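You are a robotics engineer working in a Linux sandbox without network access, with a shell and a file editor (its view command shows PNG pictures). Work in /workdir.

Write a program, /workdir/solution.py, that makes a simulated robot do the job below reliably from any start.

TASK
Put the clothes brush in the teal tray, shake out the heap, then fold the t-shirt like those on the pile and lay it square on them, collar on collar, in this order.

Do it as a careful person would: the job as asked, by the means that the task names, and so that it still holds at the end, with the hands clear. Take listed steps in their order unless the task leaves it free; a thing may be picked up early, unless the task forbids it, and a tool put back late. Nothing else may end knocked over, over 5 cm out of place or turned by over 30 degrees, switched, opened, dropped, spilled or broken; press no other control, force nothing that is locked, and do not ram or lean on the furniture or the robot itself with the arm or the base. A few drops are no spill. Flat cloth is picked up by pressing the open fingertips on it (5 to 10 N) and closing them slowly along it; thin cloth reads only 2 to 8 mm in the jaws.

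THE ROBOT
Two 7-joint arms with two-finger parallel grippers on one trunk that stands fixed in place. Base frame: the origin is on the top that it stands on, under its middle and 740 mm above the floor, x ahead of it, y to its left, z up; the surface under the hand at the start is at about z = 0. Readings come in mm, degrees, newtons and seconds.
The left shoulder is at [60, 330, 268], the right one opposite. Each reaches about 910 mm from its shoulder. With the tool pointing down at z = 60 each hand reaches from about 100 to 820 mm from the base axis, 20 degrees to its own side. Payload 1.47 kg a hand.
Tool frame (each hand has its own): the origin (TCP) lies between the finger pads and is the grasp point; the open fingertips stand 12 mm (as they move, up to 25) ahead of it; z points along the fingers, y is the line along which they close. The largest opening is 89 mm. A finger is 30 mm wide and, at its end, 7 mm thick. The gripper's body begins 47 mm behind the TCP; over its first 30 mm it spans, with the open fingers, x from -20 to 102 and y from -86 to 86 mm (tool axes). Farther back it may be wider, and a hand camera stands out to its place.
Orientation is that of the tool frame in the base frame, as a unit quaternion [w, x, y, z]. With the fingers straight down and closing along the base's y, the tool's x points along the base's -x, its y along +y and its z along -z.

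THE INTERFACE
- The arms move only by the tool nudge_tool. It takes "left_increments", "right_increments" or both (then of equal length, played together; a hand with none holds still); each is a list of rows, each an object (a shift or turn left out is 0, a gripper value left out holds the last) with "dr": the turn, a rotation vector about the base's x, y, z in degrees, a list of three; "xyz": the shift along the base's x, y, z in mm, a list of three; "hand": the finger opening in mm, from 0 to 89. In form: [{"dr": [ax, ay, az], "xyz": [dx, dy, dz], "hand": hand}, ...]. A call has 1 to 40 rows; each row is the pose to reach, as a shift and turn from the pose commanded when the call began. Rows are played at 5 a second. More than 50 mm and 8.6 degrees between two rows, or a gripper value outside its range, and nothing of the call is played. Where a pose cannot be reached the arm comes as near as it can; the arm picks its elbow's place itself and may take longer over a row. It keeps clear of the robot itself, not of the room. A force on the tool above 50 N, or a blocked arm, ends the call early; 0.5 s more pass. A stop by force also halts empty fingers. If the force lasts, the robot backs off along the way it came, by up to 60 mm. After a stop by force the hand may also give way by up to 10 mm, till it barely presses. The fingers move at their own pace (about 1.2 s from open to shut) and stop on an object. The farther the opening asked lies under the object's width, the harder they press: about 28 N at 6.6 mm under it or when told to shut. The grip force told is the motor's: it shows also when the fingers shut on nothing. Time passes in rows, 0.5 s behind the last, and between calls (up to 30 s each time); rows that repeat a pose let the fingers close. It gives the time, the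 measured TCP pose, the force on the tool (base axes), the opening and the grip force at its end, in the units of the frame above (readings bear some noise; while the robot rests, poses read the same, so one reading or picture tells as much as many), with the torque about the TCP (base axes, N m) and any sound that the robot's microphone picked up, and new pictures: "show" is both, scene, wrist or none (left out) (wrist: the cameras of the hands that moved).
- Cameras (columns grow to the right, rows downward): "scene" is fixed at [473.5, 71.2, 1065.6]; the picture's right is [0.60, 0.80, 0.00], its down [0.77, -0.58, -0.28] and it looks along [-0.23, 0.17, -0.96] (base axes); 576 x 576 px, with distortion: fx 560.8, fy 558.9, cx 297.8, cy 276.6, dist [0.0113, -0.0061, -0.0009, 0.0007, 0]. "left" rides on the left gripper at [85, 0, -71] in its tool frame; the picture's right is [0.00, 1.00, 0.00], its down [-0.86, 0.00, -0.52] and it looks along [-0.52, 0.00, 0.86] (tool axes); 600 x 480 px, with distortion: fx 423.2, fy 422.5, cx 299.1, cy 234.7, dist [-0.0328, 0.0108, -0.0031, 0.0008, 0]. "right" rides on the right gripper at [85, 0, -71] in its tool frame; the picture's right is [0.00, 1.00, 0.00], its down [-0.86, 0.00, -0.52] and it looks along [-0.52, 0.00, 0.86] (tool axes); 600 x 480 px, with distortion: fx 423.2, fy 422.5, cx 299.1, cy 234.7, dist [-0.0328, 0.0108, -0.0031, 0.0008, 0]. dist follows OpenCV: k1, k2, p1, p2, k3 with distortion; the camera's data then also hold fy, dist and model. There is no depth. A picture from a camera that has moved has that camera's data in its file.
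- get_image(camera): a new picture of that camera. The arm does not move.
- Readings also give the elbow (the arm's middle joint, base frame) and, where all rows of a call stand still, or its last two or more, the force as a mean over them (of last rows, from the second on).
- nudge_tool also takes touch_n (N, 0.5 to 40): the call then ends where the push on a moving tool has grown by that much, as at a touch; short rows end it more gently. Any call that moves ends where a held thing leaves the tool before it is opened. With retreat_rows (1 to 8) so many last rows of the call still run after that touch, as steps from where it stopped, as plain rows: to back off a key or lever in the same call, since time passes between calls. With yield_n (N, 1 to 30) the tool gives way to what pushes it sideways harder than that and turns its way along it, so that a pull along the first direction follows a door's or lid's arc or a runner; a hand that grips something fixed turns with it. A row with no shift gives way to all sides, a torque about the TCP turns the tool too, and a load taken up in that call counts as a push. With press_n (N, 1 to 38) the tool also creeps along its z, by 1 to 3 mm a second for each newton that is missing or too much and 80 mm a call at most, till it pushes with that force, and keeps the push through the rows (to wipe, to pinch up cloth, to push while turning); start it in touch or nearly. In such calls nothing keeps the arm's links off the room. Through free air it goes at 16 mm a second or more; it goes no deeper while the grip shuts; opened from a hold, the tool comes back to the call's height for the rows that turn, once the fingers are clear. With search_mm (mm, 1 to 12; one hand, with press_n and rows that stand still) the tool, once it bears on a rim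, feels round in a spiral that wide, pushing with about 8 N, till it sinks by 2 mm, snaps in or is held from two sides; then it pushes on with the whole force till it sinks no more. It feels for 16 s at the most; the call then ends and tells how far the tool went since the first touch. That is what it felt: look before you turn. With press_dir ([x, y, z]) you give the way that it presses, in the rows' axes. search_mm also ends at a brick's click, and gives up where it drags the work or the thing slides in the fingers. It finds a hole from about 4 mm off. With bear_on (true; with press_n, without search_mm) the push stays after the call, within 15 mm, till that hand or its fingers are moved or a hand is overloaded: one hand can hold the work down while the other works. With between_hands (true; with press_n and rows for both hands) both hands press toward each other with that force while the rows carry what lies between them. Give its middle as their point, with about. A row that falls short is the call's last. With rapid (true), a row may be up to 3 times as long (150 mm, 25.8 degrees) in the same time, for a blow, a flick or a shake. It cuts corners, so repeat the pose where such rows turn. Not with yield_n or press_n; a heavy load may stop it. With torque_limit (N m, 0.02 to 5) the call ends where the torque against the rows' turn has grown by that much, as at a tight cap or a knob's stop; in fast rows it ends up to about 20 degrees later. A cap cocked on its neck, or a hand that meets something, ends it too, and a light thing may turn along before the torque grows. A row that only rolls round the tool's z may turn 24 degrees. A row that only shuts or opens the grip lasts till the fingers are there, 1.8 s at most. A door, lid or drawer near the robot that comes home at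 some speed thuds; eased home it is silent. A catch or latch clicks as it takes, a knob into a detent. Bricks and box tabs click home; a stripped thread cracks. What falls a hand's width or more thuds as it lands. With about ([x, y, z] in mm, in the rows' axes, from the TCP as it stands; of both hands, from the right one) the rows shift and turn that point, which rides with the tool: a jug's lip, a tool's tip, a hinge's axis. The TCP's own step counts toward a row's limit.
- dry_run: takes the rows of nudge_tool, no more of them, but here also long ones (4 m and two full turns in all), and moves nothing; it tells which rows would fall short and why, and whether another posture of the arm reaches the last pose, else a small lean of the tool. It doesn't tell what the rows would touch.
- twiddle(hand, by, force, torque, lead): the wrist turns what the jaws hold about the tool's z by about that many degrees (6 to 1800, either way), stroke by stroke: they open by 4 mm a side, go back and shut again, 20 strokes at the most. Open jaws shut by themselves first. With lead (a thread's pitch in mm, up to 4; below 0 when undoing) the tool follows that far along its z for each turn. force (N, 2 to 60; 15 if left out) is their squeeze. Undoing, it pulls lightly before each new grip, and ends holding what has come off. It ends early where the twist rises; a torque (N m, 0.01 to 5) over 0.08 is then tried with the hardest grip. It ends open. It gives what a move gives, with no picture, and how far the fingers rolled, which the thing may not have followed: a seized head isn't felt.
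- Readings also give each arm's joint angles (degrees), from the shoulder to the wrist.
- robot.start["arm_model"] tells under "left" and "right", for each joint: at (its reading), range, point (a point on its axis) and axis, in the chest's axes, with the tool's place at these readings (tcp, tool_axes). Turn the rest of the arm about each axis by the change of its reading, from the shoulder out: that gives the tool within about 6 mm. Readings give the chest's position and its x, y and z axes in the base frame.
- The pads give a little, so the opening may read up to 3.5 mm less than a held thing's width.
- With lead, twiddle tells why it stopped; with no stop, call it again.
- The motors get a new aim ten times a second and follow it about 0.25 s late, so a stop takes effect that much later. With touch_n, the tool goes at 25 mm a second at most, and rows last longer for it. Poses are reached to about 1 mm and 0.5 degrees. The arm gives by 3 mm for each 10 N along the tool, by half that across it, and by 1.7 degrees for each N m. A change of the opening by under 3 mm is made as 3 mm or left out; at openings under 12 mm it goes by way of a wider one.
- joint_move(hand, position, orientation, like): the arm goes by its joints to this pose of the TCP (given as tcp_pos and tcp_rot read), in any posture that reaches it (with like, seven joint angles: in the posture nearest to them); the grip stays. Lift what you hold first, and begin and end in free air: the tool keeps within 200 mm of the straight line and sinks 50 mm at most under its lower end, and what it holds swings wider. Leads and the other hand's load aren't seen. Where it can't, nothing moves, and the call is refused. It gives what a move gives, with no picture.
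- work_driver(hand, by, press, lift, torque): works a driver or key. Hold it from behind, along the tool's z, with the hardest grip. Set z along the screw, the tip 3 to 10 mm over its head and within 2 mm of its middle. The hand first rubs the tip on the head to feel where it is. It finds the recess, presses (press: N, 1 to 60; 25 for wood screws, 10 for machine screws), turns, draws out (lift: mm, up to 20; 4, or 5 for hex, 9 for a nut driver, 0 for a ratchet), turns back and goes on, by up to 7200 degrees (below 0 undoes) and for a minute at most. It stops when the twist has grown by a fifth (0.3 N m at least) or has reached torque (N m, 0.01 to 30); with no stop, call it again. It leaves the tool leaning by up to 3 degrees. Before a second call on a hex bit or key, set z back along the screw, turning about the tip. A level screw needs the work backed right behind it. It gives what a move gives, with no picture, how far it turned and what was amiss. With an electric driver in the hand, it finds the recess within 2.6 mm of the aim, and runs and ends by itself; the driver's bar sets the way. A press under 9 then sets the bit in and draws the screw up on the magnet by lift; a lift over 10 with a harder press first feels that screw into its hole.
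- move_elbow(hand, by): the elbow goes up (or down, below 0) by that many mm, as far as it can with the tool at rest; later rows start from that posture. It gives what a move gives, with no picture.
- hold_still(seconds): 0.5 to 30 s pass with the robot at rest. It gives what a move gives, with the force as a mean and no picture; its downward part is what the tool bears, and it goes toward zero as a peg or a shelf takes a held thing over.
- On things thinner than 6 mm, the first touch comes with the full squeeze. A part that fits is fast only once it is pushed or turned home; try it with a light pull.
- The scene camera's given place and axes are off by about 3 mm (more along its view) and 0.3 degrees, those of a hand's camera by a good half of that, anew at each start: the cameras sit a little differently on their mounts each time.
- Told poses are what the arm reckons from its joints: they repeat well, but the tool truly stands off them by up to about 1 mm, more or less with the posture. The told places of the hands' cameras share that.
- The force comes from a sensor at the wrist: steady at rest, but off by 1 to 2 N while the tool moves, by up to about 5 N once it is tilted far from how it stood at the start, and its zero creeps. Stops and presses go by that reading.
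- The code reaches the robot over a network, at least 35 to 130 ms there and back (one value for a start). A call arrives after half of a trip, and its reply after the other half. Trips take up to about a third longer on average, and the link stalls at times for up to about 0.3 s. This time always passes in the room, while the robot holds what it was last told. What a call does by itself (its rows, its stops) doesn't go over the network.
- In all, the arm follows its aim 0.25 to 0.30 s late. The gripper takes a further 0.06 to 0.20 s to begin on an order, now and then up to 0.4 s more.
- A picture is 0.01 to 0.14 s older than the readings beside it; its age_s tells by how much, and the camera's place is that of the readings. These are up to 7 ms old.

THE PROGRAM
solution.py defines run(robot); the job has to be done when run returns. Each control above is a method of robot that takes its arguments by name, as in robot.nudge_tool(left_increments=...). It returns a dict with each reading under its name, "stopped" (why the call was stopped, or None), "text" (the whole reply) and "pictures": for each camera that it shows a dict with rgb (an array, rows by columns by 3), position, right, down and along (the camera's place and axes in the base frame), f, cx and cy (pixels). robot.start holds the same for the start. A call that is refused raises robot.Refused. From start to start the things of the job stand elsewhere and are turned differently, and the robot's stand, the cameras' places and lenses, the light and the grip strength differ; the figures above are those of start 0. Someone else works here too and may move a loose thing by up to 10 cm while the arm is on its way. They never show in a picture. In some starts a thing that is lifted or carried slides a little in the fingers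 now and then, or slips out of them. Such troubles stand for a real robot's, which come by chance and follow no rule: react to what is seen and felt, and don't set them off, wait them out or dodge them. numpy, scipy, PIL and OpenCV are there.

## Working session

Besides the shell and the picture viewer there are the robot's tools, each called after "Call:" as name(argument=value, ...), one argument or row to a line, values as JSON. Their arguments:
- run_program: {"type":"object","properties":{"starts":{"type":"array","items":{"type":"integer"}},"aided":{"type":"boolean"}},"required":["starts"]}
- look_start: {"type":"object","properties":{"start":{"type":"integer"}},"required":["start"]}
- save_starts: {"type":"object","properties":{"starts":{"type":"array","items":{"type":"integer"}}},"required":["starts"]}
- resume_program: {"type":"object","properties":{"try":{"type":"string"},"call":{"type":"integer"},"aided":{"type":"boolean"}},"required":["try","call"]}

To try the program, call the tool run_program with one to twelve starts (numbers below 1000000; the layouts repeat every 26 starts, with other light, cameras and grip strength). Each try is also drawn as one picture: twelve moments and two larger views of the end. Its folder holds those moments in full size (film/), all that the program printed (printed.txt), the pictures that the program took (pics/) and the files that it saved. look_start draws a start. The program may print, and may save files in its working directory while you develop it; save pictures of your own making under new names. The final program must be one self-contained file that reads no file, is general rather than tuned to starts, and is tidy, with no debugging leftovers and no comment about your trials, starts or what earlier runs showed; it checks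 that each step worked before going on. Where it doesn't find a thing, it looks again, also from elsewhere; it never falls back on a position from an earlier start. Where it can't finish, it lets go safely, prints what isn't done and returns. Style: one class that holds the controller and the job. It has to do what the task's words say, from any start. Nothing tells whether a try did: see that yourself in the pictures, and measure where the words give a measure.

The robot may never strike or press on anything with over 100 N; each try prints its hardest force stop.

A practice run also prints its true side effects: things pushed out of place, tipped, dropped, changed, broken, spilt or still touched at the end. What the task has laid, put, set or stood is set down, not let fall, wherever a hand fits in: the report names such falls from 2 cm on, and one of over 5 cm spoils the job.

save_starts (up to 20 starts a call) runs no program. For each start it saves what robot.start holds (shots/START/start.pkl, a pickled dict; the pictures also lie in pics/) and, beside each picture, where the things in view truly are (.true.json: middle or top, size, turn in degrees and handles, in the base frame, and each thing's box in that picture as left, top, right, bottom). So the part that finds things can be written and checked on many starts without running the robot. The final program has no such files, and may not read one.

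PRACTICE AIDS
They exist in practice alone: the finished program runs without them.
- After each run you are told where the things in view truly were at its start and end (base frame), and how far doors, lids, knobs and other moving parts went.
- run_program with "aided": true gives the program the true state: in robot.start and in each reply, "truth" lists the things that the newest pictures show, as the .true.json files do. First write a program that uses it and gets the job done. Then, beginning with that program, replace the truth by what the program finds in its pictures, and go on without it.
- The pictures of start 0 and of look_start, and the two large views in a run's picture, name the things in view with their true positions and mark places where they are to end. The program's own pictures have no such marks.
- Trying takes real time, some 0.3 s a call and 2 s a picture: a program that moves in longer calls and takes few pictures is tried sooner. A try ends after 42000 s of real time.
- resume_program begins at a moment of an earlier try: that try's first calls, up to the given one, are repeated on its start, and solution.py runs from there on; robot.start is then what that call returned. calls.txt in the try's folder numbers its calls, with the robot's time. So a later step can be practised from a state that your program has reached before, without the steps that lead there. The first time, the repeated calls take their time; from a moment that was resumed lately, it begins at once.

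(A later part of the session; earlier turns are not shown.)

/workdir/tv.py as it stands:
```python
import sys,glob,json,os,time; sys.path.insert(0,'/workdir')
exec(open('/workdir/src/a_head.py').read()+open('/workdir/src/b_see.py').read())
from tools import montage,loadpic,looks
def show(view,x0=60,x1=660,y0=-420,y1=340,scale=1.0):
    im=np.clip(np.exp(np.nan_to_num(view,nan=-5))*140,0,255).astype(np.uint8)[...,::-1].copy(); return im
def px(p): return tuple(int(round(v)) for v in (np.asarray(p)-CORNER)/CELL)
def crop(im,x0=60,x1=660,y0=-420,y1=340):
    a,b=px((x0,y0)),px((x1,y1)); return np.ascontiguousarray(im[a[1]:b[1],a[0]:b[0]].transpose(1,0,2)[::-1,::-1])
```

```bash
cd /workdir && sed -n 330,651p src/c_job.py; cat src/d_dev.py src/e_var.py; cat mk.sh
```

```text
        handy = (abs(edge[:, 0] - 380) < 205) & (abs(edge[:, 1]) < 270)
        corner = edge[max(indices, key=lambda i: turn[i] + 200 * handy[i], default=turn.argmax())]
        hand, point = "right" if corner[1] < 120 else "left", grip_point(mask, corner)
        self.move(each([OTHER[hand]], 110, at=ASIDE[OTHER[hand]]))
        self.pinch_corner(hand, point, corner - point)
        self.hang_and_catch(hand)
        self.hang_and_catch(OTHER[hand])
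        span = np.linalg.norm(self.aim["left"][:3] - self.aim["right"][:3])
        self.move(each(z=200), each(step=80, hold=1, at=pair(airing_place(90), 90, span), z=490))
        self.lay(self.stretch(90, span))

    def stretch(self, angle, span):
        """Draw the raised hands apart until the cloth between them is taut; return their span."""
        while True:
            self.check_hold()
            pull = (self.force("right") - self.force("left"))[:2] @ direction(angle) / 2
            self.note("stretch", round(span), round(pull, 1))
            if pull > 1.8 or span > 600:
                return span - min(6 + 3 * pull, 25)
            span += 30 if pull < 0.5 else 18
            self.move(each(at=pair(airing_place(angle), angle, span)))

    def lay(self, span, middle=-20, near=None):
        """Shake what both hands hold and draw it onto the table over the far edge."""
        beside = 330 - span / 2 - abs(middle)
        near = near or max(195, 60 + np.sqrt(max(215 ** 2 - beside ** 2, 0)))

        def at(x, z, step, hold=0):
            return each(step=step, hold=hold, at=pair((x, middle), 90, span), z=z)

        self.move(at(470, 510, 140), at(350, 470, 140, 1), at(470, 510, 140, 1), at(350, 470, 140, 1),
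                  at(600, 490, 70), at(680, 440, 60), at(680, 230, 70, 1), at(near + 170, 95, 55), at(near, 7, 40))
        self.release((-1, 0))

    def lay_sideways(self, span, angle, end):
        """Lay what both hands hold along the table, so that the held edge runs away from the robot."""
        way = -1 if angle > 90 else 1

        def at(y, z, step):
            return each(step=step, at=pair((385, way * y), angle, span), z=z)

        self.move(at(-250, 490, 60), at(end - 130, 150, 55), at(end, 7, 40))
        self.release((0, way))

    def lift_edge(self, mask, ends, angle):
        """Pinch an edge's ends (per hand), raise it, turn it to this angle and stretch it.

        Returns the hands' span, or None if the arms cannot do it; then nothing has moved.
        """
        points = {h: grip_point(mask, ends[h]) for h in HANDS}
        line = points["left"] - points["right"]
        inward = left_of(line) * np.sign(left_of(line) @ (GRID[mask].mean(0) - points["left"]))
        lines = {h: level_line(h, points[h], inward) for h in HANDS}
        held = {h: points[h] + 14 * lines[h] for h in HANDS}
        middle, line = (held["left"] + held["right"]) / 2, held["left"] - held["right"]
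        turn, span = wrap(angle - heading(line)), np.linalg.norm(line)
        yaws = choose_yaws(held, lines, turn, pair((250, -20), angle, span))
        raising = [each(step=80, at=pair(middle + k * (airing_place(angle) - middle), angle - (1 - k) * turn, span),
                        z=130 + 360 * k, yaw={h: yaws[h] + k * turn for h in HANDS}) for k in np.linspace(0, 1, 5)]
        if span < 160 or not self.can_reach(*self.approach(held, lines, yaws), *raising):
            return None
        self.pinch(held, lines, yaws)
        self.move(*raising, each(hold=1))
        self.untwist(100)
        return self.stretch(angle, span)

    def regrasp(self, mask, frame, face_up, name, ends):
        """Lift the shirt by this edge and lay it down again; return how, or None if out of reach.

        It comes to lie face down by its hem only with its left side in the left hand. If the hands
        cannot take it so, it is laid sideways, from where they can take it either way round.
        """
        ways = assignments(ends)
        for way in ways:
            if name == "side" or (in_frame(frame, way["left"])[1] > 0) != face_up:
                if span := self.lift_edge(mask, way, 90):
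                    self.lay(span, *{"hem": (0, 175), "shoulders": (0, 160), "side": ()}[name])
                    return name
        for way in ways:
            angle = 180 if way["left"][0] < way["right"][0] else 0
            if name != "side" and (span := self.lift_edge(mask, way, angle)):
                self.lay_sideways(span, angle, 175 if name == "hem" else 215)
                return "sideways" if name == "hem" else name
        return None

    def lies_open(self, view, mask, frame, patience):
        """Whether the shirt lies flat and face down, sleeves out, with its hem toward the robot."""
        cloth = in_frame(frame, GRID[mask])
        sleeves = cloth[abs(cloth[:, 0] - 360) < 80, 1]
        return (frame[1][0] > 0.985 and abs(frame[0][1]) < 50 and not shows_front(view, mask, frame)
                and misfit(mask, frame, [HEM_LINE, SIDE_LINE, COLLAR_LINE]) < 15 * patience
                and min(sleeves.max(), -sleeves.min()) > 235 - 40 * patience
                and creased(view, mask, frame, 30, 430, 135) < 1.2 * patience
                and creased(view, mask, frame, 0, 80, 172) < 2 * patience)

    def spread_out(self):
        """Shake out the heap and regrasp the shirt until it lies open; return its mask and frame."""
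        last, regrasps = None, 0
        for count in range(self.ROUNDS):
            view, mask = self.look()
            frame = match_shirt(view, mask)
            face_up = shows_front(view, mask, frame)
            edges = sorted(clear_edges(mask, frame), key=lambda edge: edge[0] + 25 * (edge[1] == last))
            self.note("state", view, mask, edges[0][2], edges[0][1], np.round(edges[0][0]), frame)
            if self.shaken and self.lies_open(view, mask, frame, max(1, 0.6 + count / 10)):
                return mask, frame
            if self.reading["t"] > self.LAST_CALL + 200:
                break
            try:
                done = (self.regrasp(mask, frame, face_up, name, ends)
                        for doubt, name, ends in edges if self.shaken and doubt < 80 and regrasps < 6)
                last, regrasps = next(filter(None, done), None), regrasps + 1
                if not last:
                    self.shake_out(mask)
                    self.shaken, regrasps = True, 0
            except RuntimeError as trouble:
                self.note("trouble", trouble)
                self.let_go()
        raise RuntimeError("the t-shirt does not lie open")

    # ------------------------------------------------------------ folding

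    def turn_over(self, held, inward, ways, landings, rise, stroke=38, **pinch):
        """Pinch these points, carry each its way inward in an arc, and stroke it flat there."""
        lines = {h: inward for h in held}
        self.pinch(held, lines, choose_yaws(held, lines), **pinch)
        self.move(*[each(held, 45, at={h: held[h] + inward * ways[h] / 2 * (1 - np.cos(angle)) for h in held},
                         z={h: landings[h] + 0.38 * ways[h] * np.sin(angle) for h in held})
                    for angle in np.radians((35, 70, 105, 140, 165, 180))])
        self.note("landed")
        self.release(inward, held, stroke, rise)

    LAND, INSET, STROKE = (13, 18), 14, 38

    def fold_in(self, mask, frame, side, tips, landings):
        """Fold the cloth at these points of its edge (per hand) in to the pile's width."""
        inward = -side * left_of(frame[1])
        held = {h: grip_point(mask, tip) + (self.INSET if SIDE[h] == side else 14) * inward for h, tip in tips.items()}
        for hand in held:
            while np.linalg.norm(held[hand] - SHOULDER[OTHER[hand]][:2]) < 203:   # clear of the other arm's foot
                held[hand] = held[hand] + 3 * frame[1]
        ways = {h: max(2 * side * in_frame(frame, held[h])[1] - self.pile["width"] - 7 - landings[h] / 4, 20)
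                for h in held}
        self.turn_over(held, inward, ways, landings, 2, self.STROKE)

    def fold_sides(self, mask, frame):
        """Fold both sides in, sleeves and all; return the mask of the strip."""
        for hand, landing in zip(HANDS, self.LAND):
            side, other = SIDE[hand], OTHER[hand]
            tips = {hand: outermost(mask, frame, side, 300, 440),
                    other: from_frame(frame, *HEM_CORNER * (1, side) + (-8, side * 8))}
            self.fold_in(mask, frame, side, tips, {hand: landing, other: 12})
            view, mask = self.look()
            self.note("side", view, mask, [], frame)
        for hand in HANDS * 2:
            tip = outermost(mask, frame, SIDE[hand], 0, 500)
            if abs(in_frame(frame, tip)[1]) > self.pile["width"] / 2 + 23:
                self.fold_in(mask, frame, SIDE[hand], {hand: tip}, {hand: 14})
                view, mask = self.look()
                self.note("tucked", view, mask, [], frame)
        self.check_sides(mask, frame)
        return mask

    def check_sides(self, mask, frame):
        """The upper half, which will show, must have the pile's width, with the collar in the middle."""
        sides = profile(in_frame(frame, GRID[mask]), 0, range(280, 430, 20)) * (-1, 1)
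        error = abs(sides - self.pile["width"] / 2 - 2).max()
        self.note("sides", error)
        if not error < 20 + self.leeway:
            raise RuntimeError("the t-shirt's sides are not folded straight")

    def fold_in_half(self, mask, frame):
        """Lay the hem on the shoulders."""
        cloth = in_frame(frame, GRID[mask])
        right, left = np.nanmedian(profile(cloth, 0, (20, 30, 40)), 0)
        middle, half = (left + right) / 2, max((left - right) / 2 - 31, 74)
        stations = {h: middle + SIDE[h] * half for h in HANDS}
        hem = np.nanmedian(profile(cloth, 1, range(-70, 71, 14))[:, 0])
        edges = {h: profile(cloth, 1, [stations[h]], 12)[0, 0] for h in HANDS}
        if not all(abs(edge) < 50 for edge in edges.values()):
            raise RuntimeError("the hem is not where it was laid")
        grips = {h: max(edges[h], hem) + 26 for h in HANDS}
        self.turn_over({h: from_frame(frame, grips[h], stations[h]) for h in HANDS}, frame[1],
                       {h: COLLAR + 10 + (edges[h] + hem) / 2 - 2 * grips[h] for h in HANDS},
                       {h: 19 for h in HANDS}, 4, top=6, opening=44)

    # ------------------------------------------------------------ stacking

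    def plan_grips(self, frame):
        """Check the folded shirt; return the places by its fold where the hands are to hold it."""
        view, mask = self.look()
        self.note("packet", view, mask, [], frame)
        self.check_sides(mask, frame)
        cloth = in_frame(frame, GRID[mask])
        right, left = np.median(profile(cloth, 0, range(280, 430, 15)), 0)
        middle, half = (left + right) / 2, max((left - right) / 2 - 26, 76)
        stations = middle + np.array([half, -half])
        folds = profile(cloth, 1, stations, 10)[:, 0]
        self.note("plan", folds, stations, cloth[:, 0].max())
        if not (abs(folds - 258).max() < 22 + self.leeway and abs(folds[0] - folds[1]) < 24 + self.leeway):
            raise RuntimeError("the t-shirt is not folded in half squarely")
        return {h: np.array([fold + 32, station]) for h, fold, station in zip(HANDS, folds, stations)}

    def scoop(self, held, up, yaws, opening=46):
        """Rest one fingertip of each hand on the folded shirt and bring the other up to it from below."""
        def leg(gap, step, rise=0, **more):
            slope = min(np.degrees(np.arcsin(9.5 / (gap + 7))), 14)
            run, fall = direction(slope)
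            z = max(8, (gap + 7) * fall - 1.5) - gap / 2 * fall - (gap - 18) ** 2 / 440
            return each(step=step, at={h: held[h] - up * gap / 2 * run for h in HANDS}, z=z + rise, yaw=yaws,
                        lean=slope * up * (1 - rise / 120), **more)

        self.move(leg(opening, 100, 120, opening=opening), leg(opening, 40, 30), leg(opening, 15, 3), leg(opening, 15))
        self.note("pressed")
        self.move(*[leg(gap, 15, opening=gap) for gap in range(opening - 6, 11, -6)], leg(7, 15, opening=0, hold=2))
        self.note("scooped")
        self.check_hold()

    def stack(self, frame):
        """Lift the folded shirt by its fold and lay it face up on the pile, collar end first."""
        grips = self.plan_grips(frame)
        self.find_pile()
        up, axis = frame[1], self.pile["axis"]
        depths = {h: COLLAR - grips[h][0] for h in HANDS}
        centre = np.mean([*grips.values()], 0)
        start = self.pile["middle"] - axis * (COLLAR - centre[0] + 9) / 2

        def over_mat(level, height):
            return each(step=40, at={h: from_frame(frame, COLLAR - level * depths[h], grips[h][1]) for h in HANDS},
                        z={h: 12 + height * depths[h] for h in HANDS}, lean=11 * level * up)

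        def over_pile(level, height, step, ahead=0, above=0, **more):
            places = {h: from_frame((start, axis), level * depths[h] + ahead, grips[h][1] - centre[1]) for h in HANDS}
            leans = {h: np.linalg.norm(lean_to_reach(h, np.r_[places[h], PILE_TOP + above])) for h in HANDS}
            return each(step=step, at=places, yaw={h: yaws[h] + turn for h in HANDS},
                        z={h: PILE_TOP + height * depths[h] + above + level * leans[h] / 4 for h in HANDS}, **more)

        held, turn = {h: from_frame(frame, *grips[h]) for h in HANDS}, wrap(heading(axis) - heading(up))
        yaws = choose_yaws(held, {h: up for h in HANDS}, turn, pair(start, heading(left_of(axis)), 160))
        self.scoop(held, up, yaws)
        self.move(over_mat(0.94, 0.2), over_mat(0.6, 0.68), over_mat(0.15, 0.95), over_mat(0.05, 1.3))
        self.check_hold()
        self.note("lifted")
        self.stacked = True
        self.move(over_pile(0, 1, 40, -22, 40, hold=3))
        self.check_hold()
        self.note("above")
        self.move(over_pile(0, 1, 20, -22, -12), over_pile(0.5, 0.58, 30), over_pile(0.7, 0.38, 30),
                  over_pile(1, 0, 15, -22, 36))
        self.note("down")
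        self.move(over_pile(1, 0, 7, -2, 36, opening=40), over_pile(1, 0, 12, 24, 28), over_pile(1, 0, 35, 24, 80))

    def nudge_stack(self, shift):
        """Press on the top shirt with both hands and draw it by this shift, given in the pile's frame."""
        frame = self.pile["frame"]
        places = {h: from_frame(frame, -55 if shift[0] < -6 else 75, SIDE[h] * 72) for h in HANDS}
        yaws = choose_yaws(places, {h: frame[1] for h in HANDS})
        self.move(each(step=100, at=places, z=190, yaw=yaws, opening=30), each(step=40, z=PILE_TOP + 45),
                  each(step=12, z=PILE_TOP + 20))
        heights = self.feel_down(HANDS, 4, PILE_TOP + 3)
        ends = {h: from_frame((places[h], frame[1]), *shift + 4 * unit(shift)) for h in HANDS}
        self.move(each(z=heights), each(step=9, at=ends), each(step=35, z=PILE_TOP + 80))

    def square_up(self):
        """Bring the shirt's print over the pile's, and check that it lies smooth and square."""
        frame = self.pile["frame"]
        for nudges_left in (2, 1, 0):
            self.watch({"right": (370, -100)}, 350)
            view = top_view(self.watch({"left": (frame[0][0], 545)}, 450), PILE_TOP + 16)
            mask = blobs(morph(cloth_mask(view), cv2.MORPH_OPEN, 8))[0]
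            shift = in_frame((print_middle(view, mask), frame[1]), self.pile["print"]) - (10, 0)
            self.note("final", view, mask, [], frame, 0, -shift)
            if not (nudges_left and 7 < np.linalg.norm(shift) < 60):
                break
            self.nudge_stack(shift)
        cloth = in_frame(frame, GRID[mask])
        spill = (abs(cloth) - (self.pile["length"] / 2, self.pile["width"] / 2)).max()
        rims = [abs(profile(cloth, axis, range(-90, 91, 10))) for axis in (0, 1)]
        sticking_out = np.max([rim.max(0) - np.median(rim, 0) for rim in rims])
        self.note("checked", spill, sticking_out, shift, creased(view, mask, frame, -5, 100, 85))
        if not (spill < 29 + self.leeway and sticking_out < 15 + self.leeway and abs(shift).max() < 15 + self.leeway
                and creased(view, mask, frame, -5, 100, 85) < 1.5):
            raise RuntimeError("the t-shirt does not lie neat and square on the pile")

    def take_back(self):
        """Bring the shirt back from the pile to the mat, unless a part of it lies there."""
        try:
            self.look()
        except RuntimeError:
            self.stand_aside(["right"])
            self.pinch_corner("left", from_frame(self.pile["frame"], -40, -30), self.pile["axis"], PILE_TOP + 16)
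            self.let_go()

    def fold_and_stack(self):
        for attempt in range(self.ATTEMPTS):
            try:
                if self.stacked:
                    self.take_back()
                mask, frame = self.spread_out()
                self.stacked = False
                self.leeway = 3 * attempt + 100 * (attempt == self.ATTEMPTS - 1 or self.reading["t"] > self.LAST_CALL)
                self.fold_in_half(self.fold_sides(mask, frame), frame)
                self.stack(frame)
                self.leeway = 3 * attempt
                return self.square_up()
            except RuntimeError as trouble:
                self.note("trouble", trouble)
                if attempt == self.ATTEMPTS - 1 or self.reading["t"] > self.LAST_CALL:
                    raise
                self.let_go()

    def run(self):
        try:
            self.put_brush_away()
            self.fold_and_stack()
        except RuntimeError as trouble:
            self.let_go()
            print("Not done:", trouble)


def run(robot):
    ShirtFolder(robot).run()


# ================================================================ development only
import os, time, traceback, pickle
class Spy:
    def __init__(s, robot, dev): s.r=robot; s.dev=dev; s.start=robot.start; s.Refused=robot.Refused; s.n=0
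    def shot(s,c='left'):
        p=s.get_image(camera=c)['pictures'][c]; cv2.imwrite('f%03d_%s.jpg'%(s.n,c[0]),np.asarray(p['rgb'])[...,::-1])
    def __getattr__(s, name):
        def call(**kw):
            if time.time()-s.dev.t0>s.dev.CAP: raise TimeoutError
            if s.dev.film and kw.get('show')=='none': kw['show']='wrist'
            r=getattr(s.r,name)(**kw); s.n+=1
            if s.dev.film and name=='nudge_tool':
                for c,p in r['pictures'].items(): cv2.imwrite('f%03d_%s.jpg'%(s.n,c[0]),np.asarray(p['rgb'])[...,::-1])
            with open('text.txt','a') as f: print('#',s.n,name,'\n',r['text'],file=f)
            return r
        return call
class Dev(ShirtFolder):
    CAP=9600; film=False
    def __init__(s, robot):
        s.f=open('log.txt','w'); s.t0=time.time(); s.k=0
        super().__init__(Spy(robot,s))
    def fold_sides(s,*a): s.film=True; return super().fold_sides(*a)
    def take_back(s): s.film=False; return super().take_back()
    def lies_open(s,view,mask,frame,p):
        s.note('open?',int(shows_front(view,mask,frame)),[round(misfit(mask,frame,[l])) for l in (HEM_LINE,SIDE_LINE,COLLAR_LINE)],round(creased(view,mask,frame,30,430,135),1),round(creased(view,mask,frame,0,80,172),1))
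        return super().lies_open(view,mask,frame,p)
    def note(s, what, *a):
        r=s.reading; truth=[t for t in r.get('truth',[]) if 't-shirt' in t['name']]
        if a and isinstance(a[0],np.ndarray) and a[0].ndim==3:
            view,mask,pts=a[:3]; a=a[3:]; s.k+=1
            pickle.dump(dict(what=what,call=s.robot.n,t=r['t'],view=view.astype(np.float16),mask=mask,pts=pts,rest=a,truth=truth,pile=s.pile),open('v%02d.pkl'%s.k,'wb')); a=('v%02d'%s.k,*a)
        def fmt(x):
            if isinstance(x,(tuple,list)): return '('+' '.join(map(fmt,x))+')'
            if isinstance(x,np.ndarray): return str(np.round(x,2 if abs(x).max()<2 else 0).tolist()).replace('.0,',',').replace('.0]',']').replace(' ','')
            return '%.1f'%x if isinstance(x,float) else str(x)
        print('#%d %.0f/%.0f'%(s.robot.n,r['t'],time.time()-s.t0),what,*map(fmt,a),'|',*['%s %s o%.1f Fz%.1f'%(h[0],fmt(s.pose(h)[:3]),r[h+'_opening'],s.force(h)[2]) for h in HANDS],file=s.f,flush=True)
        if truth: print(s.robot.n,what,truth,file=open('truth.txt','a'))
        if what in ('lifted','above','down') : s.robot.shot('scene')
def run(robot):
    j=Dev(robot); n=int(os.getcwd().split('start')[-1])
    try: variant(j,n); j.run()
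    except TimeoutError: print('timeout',file=j.f,flush=True)
    except Exception: traceback.print_exc(file=j.f); j.f.flush(); print('exception')
V0=dict(LAND=(32,38)); V1=dict(LAND=(32,38),INSET=4); V2=dict(LAND=(20,26),INSET=4,STROKE=56); V3=dict(LAND=(50,54))
VARIANTS={50:V0,73:V0,66:V0,56:V1,76:V1,68:V1,47:V2,59:V2,70:V2,61:V3,64:V3,65:V3}
def variant(j,n):
    j.__dict__.update(VARIANTS.get(n,{})); j.note('variant',VARIANTS.get(n))
    if os.environ.get('MOCKFLAT'):
        def flat():
            view,mask=j.look(); return mask,match_shirt(view,mask)
        j.spread_out=flat
        j.check_sides=lambda *a: None
        j.ATTEMPTS=1; j.__dict__.update(V1)
cd /workdir && cat src/a_head.py src/b_see.py src/c_job.py src/d_dev.py src/e_var.py > solution.py
```

View /workdir/tmp/m.png

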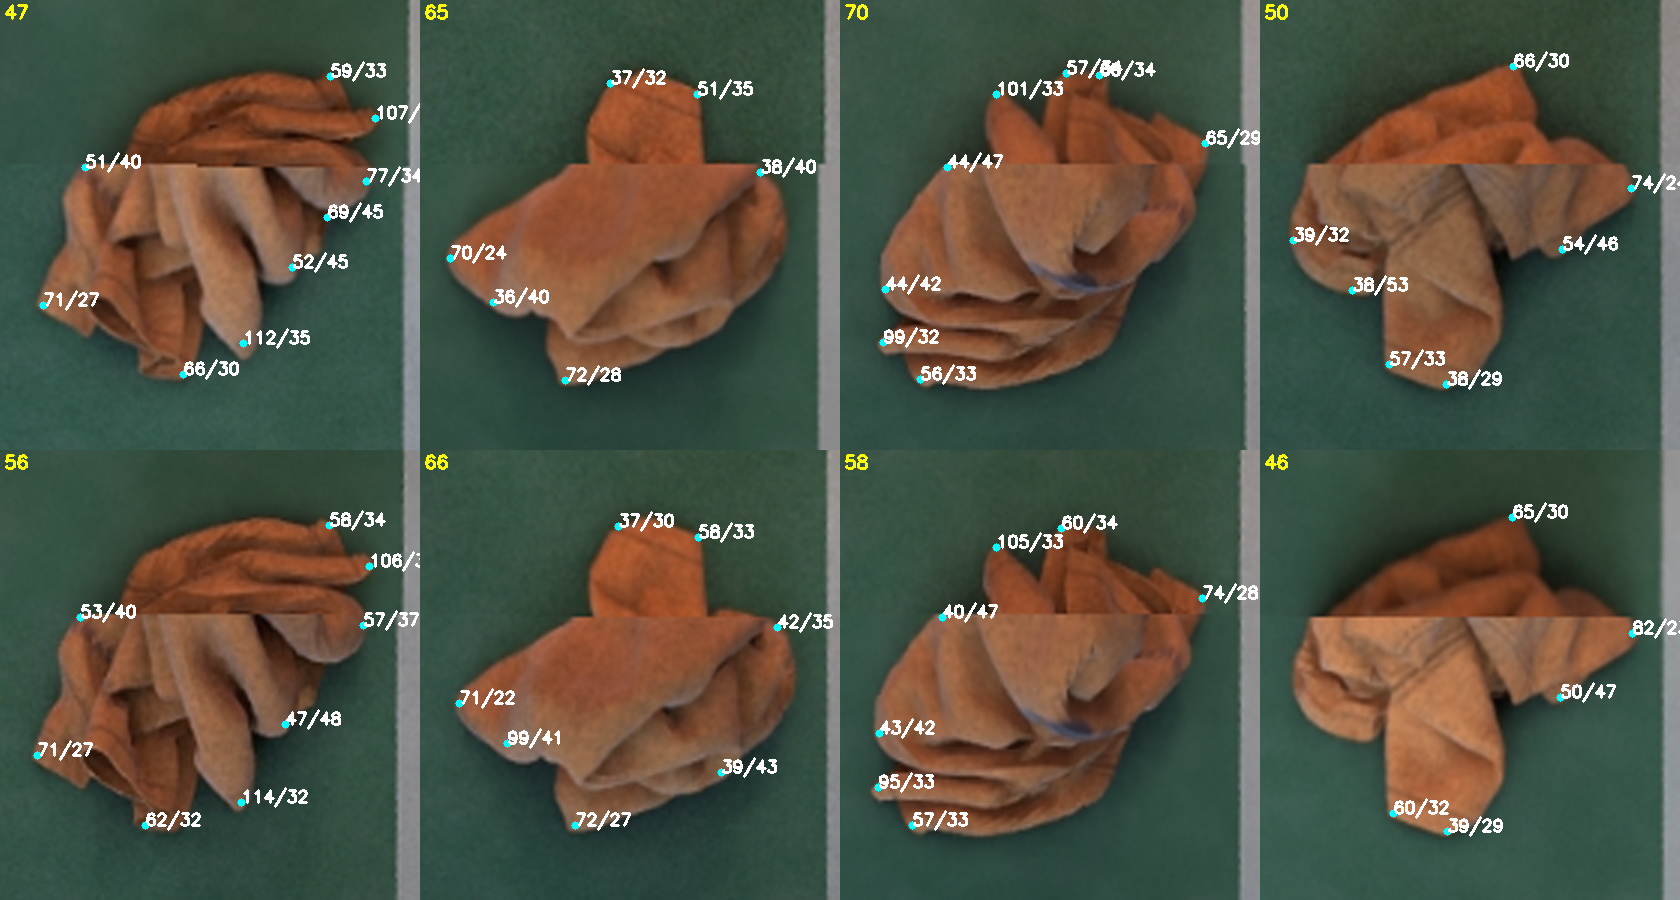

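```bash
cd /workdir && ls runs | tail -30; for d in runs/013_start{47,50,56} runs/015_start{47,56,64,65,68,73}; do echo == $d; ls $d | tr '\n' ' '; echo; tail -n 4 $d/log.txt | cut -c1-200; done
```

```text
012_start30
012_start31
012_start33
012_start35
012_start37
012_start39
013_start40
013_start41
013_start42
013_start44
013_start45
013_start46
013_start47
013_start50
013_start56
013_start58
013_start60
013_start63
015_start47
015_start50
015_start56
015_start59
015_start61
015_start64
015_start65
015_start66
015_start68
015_start70
015_start73
015_start76
== runs/013_start47
log.txt pics printed.txt solution.py text.txt truth.txt v01.pkl v02.pkl v03.pkl 
#31 70/2012 stretch 286 0.1 | l [400,123,490] o4.8 Fz-0.4 r [401,-163,490] o6.0 Fz-0.6
#32 71/2053 stretch 316 0.2 | l [400,138,490] o4.8 Fz-0.4 r [401,-178,491] o6.0 Fz-0.2
#33 72/2094 stretch 346 1.1 | l [401,153,490] o4.8 Fz-0.4 r [401,-192,491] o6.0 Fz-0.3
#34 73/2139 stretch 364 2.4 | l [400,161,490] o4.8 Fz-0.5 r [401,-202,490] o6.0 Fz-0.7
== runs/013_start50
log.txt pics printed.txt solution.py text.txt truth.txt v01.pkl v02.pkl v03.pkl 
#52 94/1175 trouble no end of the t-shirt lies on the table | l [371,211,396] o88.8 Fz0.0 r [390,-321,58] o6.8 Fz0.2
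#58 108/1799 state v03 shoulders 191.0 ([-59,-43] [0.92,-0.38]) | l [370,260,491] o88.8 Fz0.0 r [370,-299,490] o88.8 Fz0.0
#60 115/1867 pressed | l [370,419,490] o88.8 Fz0.2 r [260,6,5] o45.1 Fz10.9
#61 117/1982 pinched | l [370,419,490] o88.8 Fz0.2 r [242,-4,8] o5.5 Fz10.9
== runs/013_start56
log.txt pics printed.txt solution.py text.txt truth.txt v01.pkl v02.pkl v03.pkl 
#20 48/950 tail v02 | l [371,211,394] o88.9 Fz0.2 r [391,-319,190] o7.6 Fz-0.6
#21 51/1094 pressed | l [362,-109,2] o44.5 Fz4.6 r [390,-319,190] o7.6 Fz-0.6
#22 53/1205 pinched | l [341,-113,4] o4.9 Fz6.3 r [390,-319,190] o7.6 Fz-0.6
#24 62/1817 tail v03 | l [391,280,190] o4.2 Fz-0.3 r [371,-251,394] o88.9 Fz-0.3
== runs/015_start47
log.txt pics printed.txt solution.py text.txt truth.txt v01.pkl 
#0 0/0 variant {'LAND': (20, 26), 'INSET': 4, 'STROKE': 56} | l [331,469,353] o88.8 Fz0.0 r [387,60,307] o88.8 Fz0.0
#15 30/108 state v01 side 177.0 ([399,-82] [0.91,0.41]) | l [370,260,490] o88.8 Fz0.0 r [370,-300,490] o88.8 Fz0.0
#17 36/198 pressed | l [371,419,490] o88.8 Fz0.1 r [457,83,5] o44.0 Fz7.8
#18 38/374 pinched | l [371,419,490] o88.8 Fz0.2 r [438,89,6] o13.6 Fz7.8
== runs/015_start56
log.txt pics printed.txt solution.py text.txt truth.txt v01.pkl 
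#0 0/0 variant {'LAND': (32, 38), 'INSET': 4} | l [404,488,249] o88.9 Fz0.0 r [388,49,256] o88.9 Fz0.0
#15 32/119 state v01 side 174.0 ([393,-82] [0.91,0.41]) | l [370,260,490] o88.9 Fz0.0 r [370,-299,489] o88.9 Fz0.0
#17 38/194 pressed | l [370,420,490] o88.9 Fz0.1 r [455,86,2] o44.5 Fz3.6
#18 40/345 pinched | l [370,420,490] o88.9 Fz0.1 r [436,93,3] o8.0 Fz7.0
== runs/015_start64
log.txt pics printed.txt solution.py text.txt truth.txt v01.pkl 
#0 0/0 variant {'LAND': (50, 54)} | l [393,413,293] o88.8 Fz0.0 r [390,30,293] o88.8 Fz0.0
#15 31/110 state v01 side 174.0 ([393,-82] [0.91,0.41]) | l [370,260,490] o88.8 Fz0.0 r [370,-300,490] o88.8 Fz0.0
#17 38/205 pressed | l [371,419,490] o88.8 Fz0.1 r [457,85,2] o44.0 Fz5.0
#18 40/399 pinched | l [371,419,490] o88.8 Fz0.1 r [437,91,3] o11.2 Fz6.3
== runs/015_start65
log.txt pics printed.txt solution.py text.txt truth.txt v01.pkl 
#0 0/0 variant {'LAND': (50, 54)} | l [452,480,264] o88.9 Fz0.0 r [391,28,339] o88.9 Fz0.0
#15 30/110 state v01 shoulders 174.0 ([745,269] [-0.45,-0.89]) | l [370,260,490] o88.9 Fz0.0 r [370,-301,490] o88.9 Fz0.0
#17 36/216 pressed | l [407,108,6] o44.9 Fz14.4 r [371,-418,490] o88.9 Fz-0.2
#18 38/420 pinched | l [388,98,8] o12.1 Fz13.8 r [371,-418,490] o88.9 Fz-0.3
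== runs/015_start68
log.txt pics printed.txt solution.py text.txt truth.txt v01.pkl 
#0 0/0 variant {'LAND': (32, 38), 'INSET': 4} | l [361,530,331] o88.7 Fz0.0 r [502,13,262] o88.7 Fz0.0
#15 32/117 state v01 shoulders 182.0 ([757,253] [-0.48,-0.88]) | l [370,260,490] o88.7 Fz0.0 r [370,-301,490] o88.7 Fz0.0
#17 39/235 pressed | l [412,105,7] o45.9 Fz15.5 r [370,-418,490] o88.7 Fz0.3
#18 41/473 pinched | l [393,96,10] o11.9 Fz15.3 r [370,-418,490] o88.7 Fz0.2
== runs/015_start73
log.txt pics printed.txt solution.py text.txt truth.txt v01.pkl 
#0 0/0 variant {'LAND': (32, 38)} | l [326,423,353] o88.8 Fz0.0 r [388,49,322] o88.8 Fz0.0
#15 31/114 state v01 side 172.0 ([393,-82] [0.91,0.41]) | l [369,260,490] o88.8 Fz0.0 r [370,-300,490] o88.8 Fz0.0
#17 38/203 pressed | l [371,419,490] o88.8 Fz-0.2 r [460,87,2] o43.9 Fz4.4
#18 41/388 pinched | l [371,419,490] o88.8 Fz-0.2 r [440,93,4] o11.3 Fz5.3
```

```bash
cd /workdir && cat t16.py t17.py t11.py; cat tmp/a.py
```

```text
"""sleeve region after each side fold"""
from tv import *
import pickle,re
def local(view,fr,k,lo,hi):
    a,b=np.meshgrid(np.arange(hi,lo,-1/k),np.arange(120,-120,-1/k),indexing='ij'); P=from_frame(fr,a,b)
    im=np.dstack([sample(np.nan_to_num(view[...,c],nan=-5),P) for c in range(3)]); return np.clip(np.exp(im)*170,0,255).astype(np.uint8)[...,::-1].copy()
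ims=[];lab=[]
for d in sys.argv[2:]:
    vs=[v for v in (pickle.load(open(f,'rb')) for f in sorted(glob.glob(d+'/v*.pkl'))) if v['what']=='side']
    if len(vs)<2: continue
    pair_=[local(v['view'].astype(np.float32),[r for r in v['rest'] if isinstance(r,tuple)][0],0.62,250,450) for v in vs[-2:]]
    ims.append(np.vstack(pair_)); lab.append(d[5:].replace('start',''))
montage(ims,int(sys.argv[1]),'tmp/m.png',labels=lab)
"""slanted last look of the right camera at the stack"""
from tv import *
ims=[];lab=[]
for d in sys.argv[2:]:
    fs=[f for f in sorted(glob.glob(d+'/pics/*_right.png')) if abs(json.load(open(f[:-3]+'json'))['position'][2]-445)<8 and abs(json.load(open(f[:-3]+'json'))['position'][1]+185)<8]
    if not fs: continue
    p=loadpic(fs[-1]); pile=see_pile([loadpic(d+'/pics/'+sorted(f for f in os.listdir(d+'/pics') if f.endswith('left.png'))[1])])
    u,v=project(p,np.r_[pile['middle'],50]); u,v=int(u),int(v)
    im=p['rgb'][max(v-65,0):v+65,max(u-100,0):u+100][::-1,::-1,::-1]
    ims.append(cv2.resize(np.clip(im*1.3,0,255).astype(np.uint8),None,fx=2.6,fy=2.6,interpolation=cv2.INTER_CUBIC)); lab.append(d[5:].replace('start',''))
montage(ims,int(sys.argv[1]),'tmp/m.png',labels=lab)
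"""final views in the pile's frame, with the truth"""
from tv import *
import pickle
def local(view,fr,k=1.0):
    a,b=np.meshgrid(np.arange(160,-160,-1/k),np.arange(150,-150,-1/k),indexing='ij'); P=from_frame(fr,a,b)
    im=np.dstack([sample(np.nan_to_num(view[...,c],nan=-5),P) for c in range(3)]); return np.clip(np.exp(im)*170,0,255).astype(np.uint8)[...,::-1].copy()
ims=[];lab=[]; k=float(sys.argv[2])
for d in sys.argv[4:]:
    fin=[v for v in (pickle.load(open(f,'rb')) for f in sorted(glob.glob(d+'/v*.pkl'))) if v['what']=='final']
    for i,v in enumerate(fin):
        if sys.argv[3]=='first' and i>0 or sys.argv[3]=='later' and i==0 or sys.argv[3]=='last' and i<len(fin)-1: continue
        fr=v['pile']['frame']; T=[t for t in v['truth'] if 'corners' in t]; Pl=[t for t in v['truth'] if 'yaw' in t]
        if Pl: p=max(Pl,key=lambda t:t['centre'][2]); tf=(np.array(p['centre'][:2]),direction(p['yaw']-90)); off=in_frame(tf,fr[0]).round(),round(heading(fr[1])-p['yaw']+90,1)
        else: tf=fr; off=''
        im=local(v['view'].astype(np.float32),tf,k)
        for s in (1,-1): im[int(k*(160+s*122)),::6]=255; im[::6,int(k*(150+s*107))]=255
        o=in_frame(tf,GRID[v['mask']]); print(d.split('start')[-1],i,'pileoff',*off,'ext',o.min(0).round(),o.max(0).round(),'print',np.round(v['rest'][2]),end=' ')
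        for t in T:
            c=in_frame(tf,np.array(t['corners'])[:,:2]); oc=in_frame(tf,np.array(t['own_corners'])[:,:2]); nk=in_frame(tf,t['neck'][:2])
            print('| mid',in_frame(tf,t['centre'][:2]).round(),'top',t['top_z'],'box',c.round().astype(int).tolist(),'hem',oc[:2].round().astype(int).tolist(),'neck',nk.round(),end='')
            for q,col in [(x,(255,255,0)) for x in c]+[(x,(0,255,0)) for x in oc]+[(nk,(0,255,255))]: cv2.circle(im,(int(k*(150-q[1])),int(k*(160-q[0]))),3,col,1)
        print(); ims.append(im); lab.append(d.split('start')[-1]+'.%d'%i)
montage(ims,int(sys.argv[1]),'tmp/m.png',labels=lab)
import sys; sys.path.insert(0,'/workdir')
from tv import *
import pickle
ims=[];lab=[]
for s in ('015_start47','015_start65','015_start70','015_start50','015_start56','015_start66','013_start58','013_start46'):
    v=pickle.load(open(f'runs/{s}/v01.pkl','rb')); view=v['view'].astype(np.float32); mask=blobs(cloth_mask(view)&(GRID[...,1]<290))[0]
    k=3; im=cv2.resize(show(view),None,fx=k,fy=k,interpolation=cv2.INTER_CUBIC); P=lambda p:tuple(int(x) for x in k*((np.asarray(p)-CORNER)/CELL+.5))
    edge=outline(mask); idx,turn=corners(edge,7)
    for i in idx:
        near=(np.linalg.norm(GRID[mask]-edge[i],axis=1)<70).mean()*mask.sum()*4/(np.pi*70**2)
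        cv2.circle(im,P(edge[i]),4,(255,255,0),-1); cv2.putText(im,'%d/%d'%(turn[i],100*near),P(edge[i]),0,0.55,(255,255,255),2)
    a,b=P((300,-130)),P((580,170)); ims.append(im[a[1]:b[1],a[0]:b[0]]); lab.append(s[-2:])
montage(ims,4,'tmp/m.png',labels=lab)
```

```bash
cd /workdir && for d in runs/013_start{47,50,56} runs/015_start{47,56,64,65,68,73}; do echo == $d; grep -c '^#' $d/text.txt; ls -l --time-style=full-iso $d/text.txt $d/printed.txt $d/solution.py | awk '{print $7,$9}' | cut -c1-8,19-80 | tr '\n' ' '; echo; cat $d/printed.txt | tail -3 | cut -c1-300; done; tail -32 runs/013_start56/text.txt | cut -c1-200
```

```text
== runs/013_start47
34
17:42:25 runs/013_start47/printed.txt 17:42:25 runs/013_start47/solution.py 18:18:05 runs/013_start47/text.txt 
== runs/013_start50
62
17:43:14 runs/013_start50/printed.txt 17:43:13 runs/013_start50/solution.py 18:17:27 runs/013_start50/text.txt 
== runs/013_start56
24
17:43:15 runs/013_start56/printed.txt 17:43:14 runs/013_start56/solution.py 18:13:32 runs/013_start56/text.txt 
== runs/015_start47
19
21:36:34 runs/015_start47/printed.txt 21:36:33 runs/015_start47/solution.py 21:44:18 runs/015_start47/text.txt 
== runs/015_start56
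19
21:36:33 runs/015_start56/printed.txt 21:36:33 runs/015_start56/solution.py 21:44:14 runs/015_start56/text.txt 
== runs/015_start64
19
21:37:36 runs/015_start64/printed.txt 21:37:36 runs/015_start64/solution.py 21:46:37 runs/015_start64/text.txt 
== runs/015_start65
19
21:36:35 runs/015_start65/printed.txt 21:36:34 runs/015_start65/solution.py 21:46:06 runs/015_start65/text.txt 
== runs/015_start68
19
21:37:39 runs/015_start68/printed.txt 21:37:38 runs/015_start68/solution.py 21:48:23 runs/015_start68/text.txt 
== runs/015_start73
19
21:37:37 runs/015_start73/printed.txt 21:37:36 runs/015_start73/solution.py 21:46:31 runs/015_start73/text.txt 
right_tcp_rot: [-0.003, -0.707, 0.707, 0.001]
right_force: [-0.2, -0.1, -0.3]
right_torque: [0.03, -0.1, 0.02]
right_opening: 7.6
right_gripper_force: 22.9
right_joint angles: [11.3, -26.6, -8.4, 144.3, -4.5, 62.4, 95.9]
right_elbow: [-22.1, -354.0, 553.0]
left joints allow a turn about the tool's z of: [360.0, -10.0]
chest position: [0.1, -0.1, 268.1]
chest axes: [[1.0, 0.0, 0.0], [0.0, 1.0, 0.0], [0.0, 0.0, 1.0]]
# 24 nudge_tool 
 t: 61.7
left_tcp_pos: [390.5, 280.2, 214.2]
left_tcp_rot: [0.001, 0.705, 0.709, 0.0]
left_force: [0.5, 0.2, -0.8]
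left_torque: [-0.03, 0.01, 0.01]
left_opening: 4.2
left_gripper_force: 28.0
left_joint angles: [9.1, -25.9, -0.5, 144.1, -0.1, 61.7, 99.0]
left_elbow: [-19.2, 343.3, 555.0]
right_tcp_pos: [370.8, -250.8, 418.8]
right_tcp_rot: [-0.005, -0.707, 0.707, 0.001]
right_force: [-0.2, 0.5, -0.1]
right_torque: [-0.08, -0.04, 0.0]
right_opening: 88.9
right_gripper_force: 0.0
right_joint angles: [11.0, -26.9, 2.3, 110.8, 0.9, 96.6, 103.2]
right_elbow: [-24.1, -344.0, 553.0]
left joints allow a turn about the tool's z of: [330.0, -140.0]
right joints allow a turn about the tool's z of: [80.0, -360.0]
chest position: [0.1, -0.1, 268.1]
chest axes: [[1.0, 0.0, 0.0], [0.0, 1.0, 0.0], [0.0, 0.0, 1.0]]
```

```bash
cd /workdir && python3 t16.py 6 runs/015_* && cp tmp/m.png tmp/m16.png && python3 t17.py 3 runs/015_* && cp tmp/m.png tmp/m17.png && python3 t11.py 3 1.5 last runs/015_* ; grep -E "variant|sides|checked|trouble|tucked" runs/015_start{50,66,76,59,70,61}/log.txt | cut -d'|' -f1 | cut -c10-150
```

```text
50 1 pileoff [1. 3.] -1.1 ext [-113. -107.] [134. 123.] print [-0.  1.] | mid [24.  2.] top 87.0 box [[-81, 118], [-92, -93], [123, -110], [135, 106]] hem [[-91, -64], [-90, 81]] neck [-90.   1.]
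59 1 pileoff [1. 1.] -1.9 ext [-114. -106.] [126. 113.] print [ 1. -1.] | mid [12.  4.] top 88.0 box [[118, 107], [-94, 105], [-96, -96], [117, -100]] hem [[-105, -77], [-97, 69]] neck [-101.   -3.]
61 1 pileoff [ 3. -3.] -1.6 ext [-115. -109.] [128. 111.] print [-2.  2.] | mid [12.  2.] top 91.0 box [[126, 94], [-99, 108], [-92, -97], [116, -102]] hem [[-89, -46], [-80, 57]] neck [-96.  19.]
66 1 pileoff [ 5. -1.] -1.6 ext [-108. -118.] [124. 108.] print [1. 2.] | mid [12. -4.] top 92.0 box [[-97, 99], [-97, -103], [116, -107], [115, 98]] hem [[-77, -42], [-64, 69]] neck [-98.  -1.]
70 1 pileoff [4. 3.] -1.4 ext [-121. -109.] [125. 123.] print [-0. -1.] | mid [10.  3.] top 95.0 box [[-102, 106], [-98, -87], [111, -103], [116, 108]] hem [[-100, -48], [-93, 100]] neck [-106.    3.]
76 1 pileoff [4. 2.] -1.8 ext [-114. -102.] [126. 114.] print [4. 1.] | mid [13.  6.] top 89.0 box [[-91, 115], [-105, -85], [119, -98], [126, 95]] hem [[-82, -35], [-89, 71]] neck [-98.  15.]
start50/log.txt:#0 0/0 variant {'LAND': (32, 38)} 
start50/log.txt:#7 16/42 trouble the fingers met something above the brush 
start50/log.txt:#80 194/4696 sides 6.2 
start50/log.txt:#86 210/5267 sides 7.0 
start50/log.txt:#105 247/6137 checked 14.1 3.6 [0.08,-1.08] 0.0 
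start66/log.txt:#0 0/0 variant {'LAND': (32, 38)} 
start66/log.txt:#64 163/4308 sides 7.6 
start66/log.txt:#69 177/4634 sides 9.6 
start66/log.txt:#88 213/5772 checked 11.3 5.0 [-1.28,-1.88] 0.0 
start76/log.txt:#0 0/0 variant {'LAND': (32, 38), 'INSET': 4} 
start76/log.txt:#9 19/72 trouble a move ended early: stopped in row 3 (left hand): the held thing left the tool; the commanded pose is now th
start76/log.txt:#74 186/4787 sides 7.6 
start76/log.txt:#80 200/5327 sides 7.2 
start76/log.txt:#99 238/6220 checked 6.6 5.3 [-4,-1] 0.0 
start59/log.txt:#0 0/0 variant {'LAND': (20, 26), 'INSET': 4, 'STROKE': 56} 
start59/log.txt:#84 213/5458 sides 4.4 
start59/log.txt:#90 228/5770 sides 4.0 
start59/log.txt:#109 265/6653 checked 9.1 5.6 [-0.88,1.31] 0.0 
start70/log.txt:#0 0/0 variant {'LAND': (20, 26), 'INSET': 4, 'STROKE': 56} 
start70/log.txt:#75 187/5177 sides 8.4 
start70/log.txt:#81 203/5594 sides 8.6 
start70/log.txt:#100 243/6602 checked 14.2 12.0 [0.43,1.06] 0.0 
start61/log.txt:#0 0/0 variant {'LAND': (50, 54)} 
start61/log.txt:#62 158/4301 sides 12.2 
start61/log.txt:#67 171/4576 sides 12.4 
start61/log.txt:#85 207/5729 checked 7.7 5.2 [2,-2] 0.0 
```

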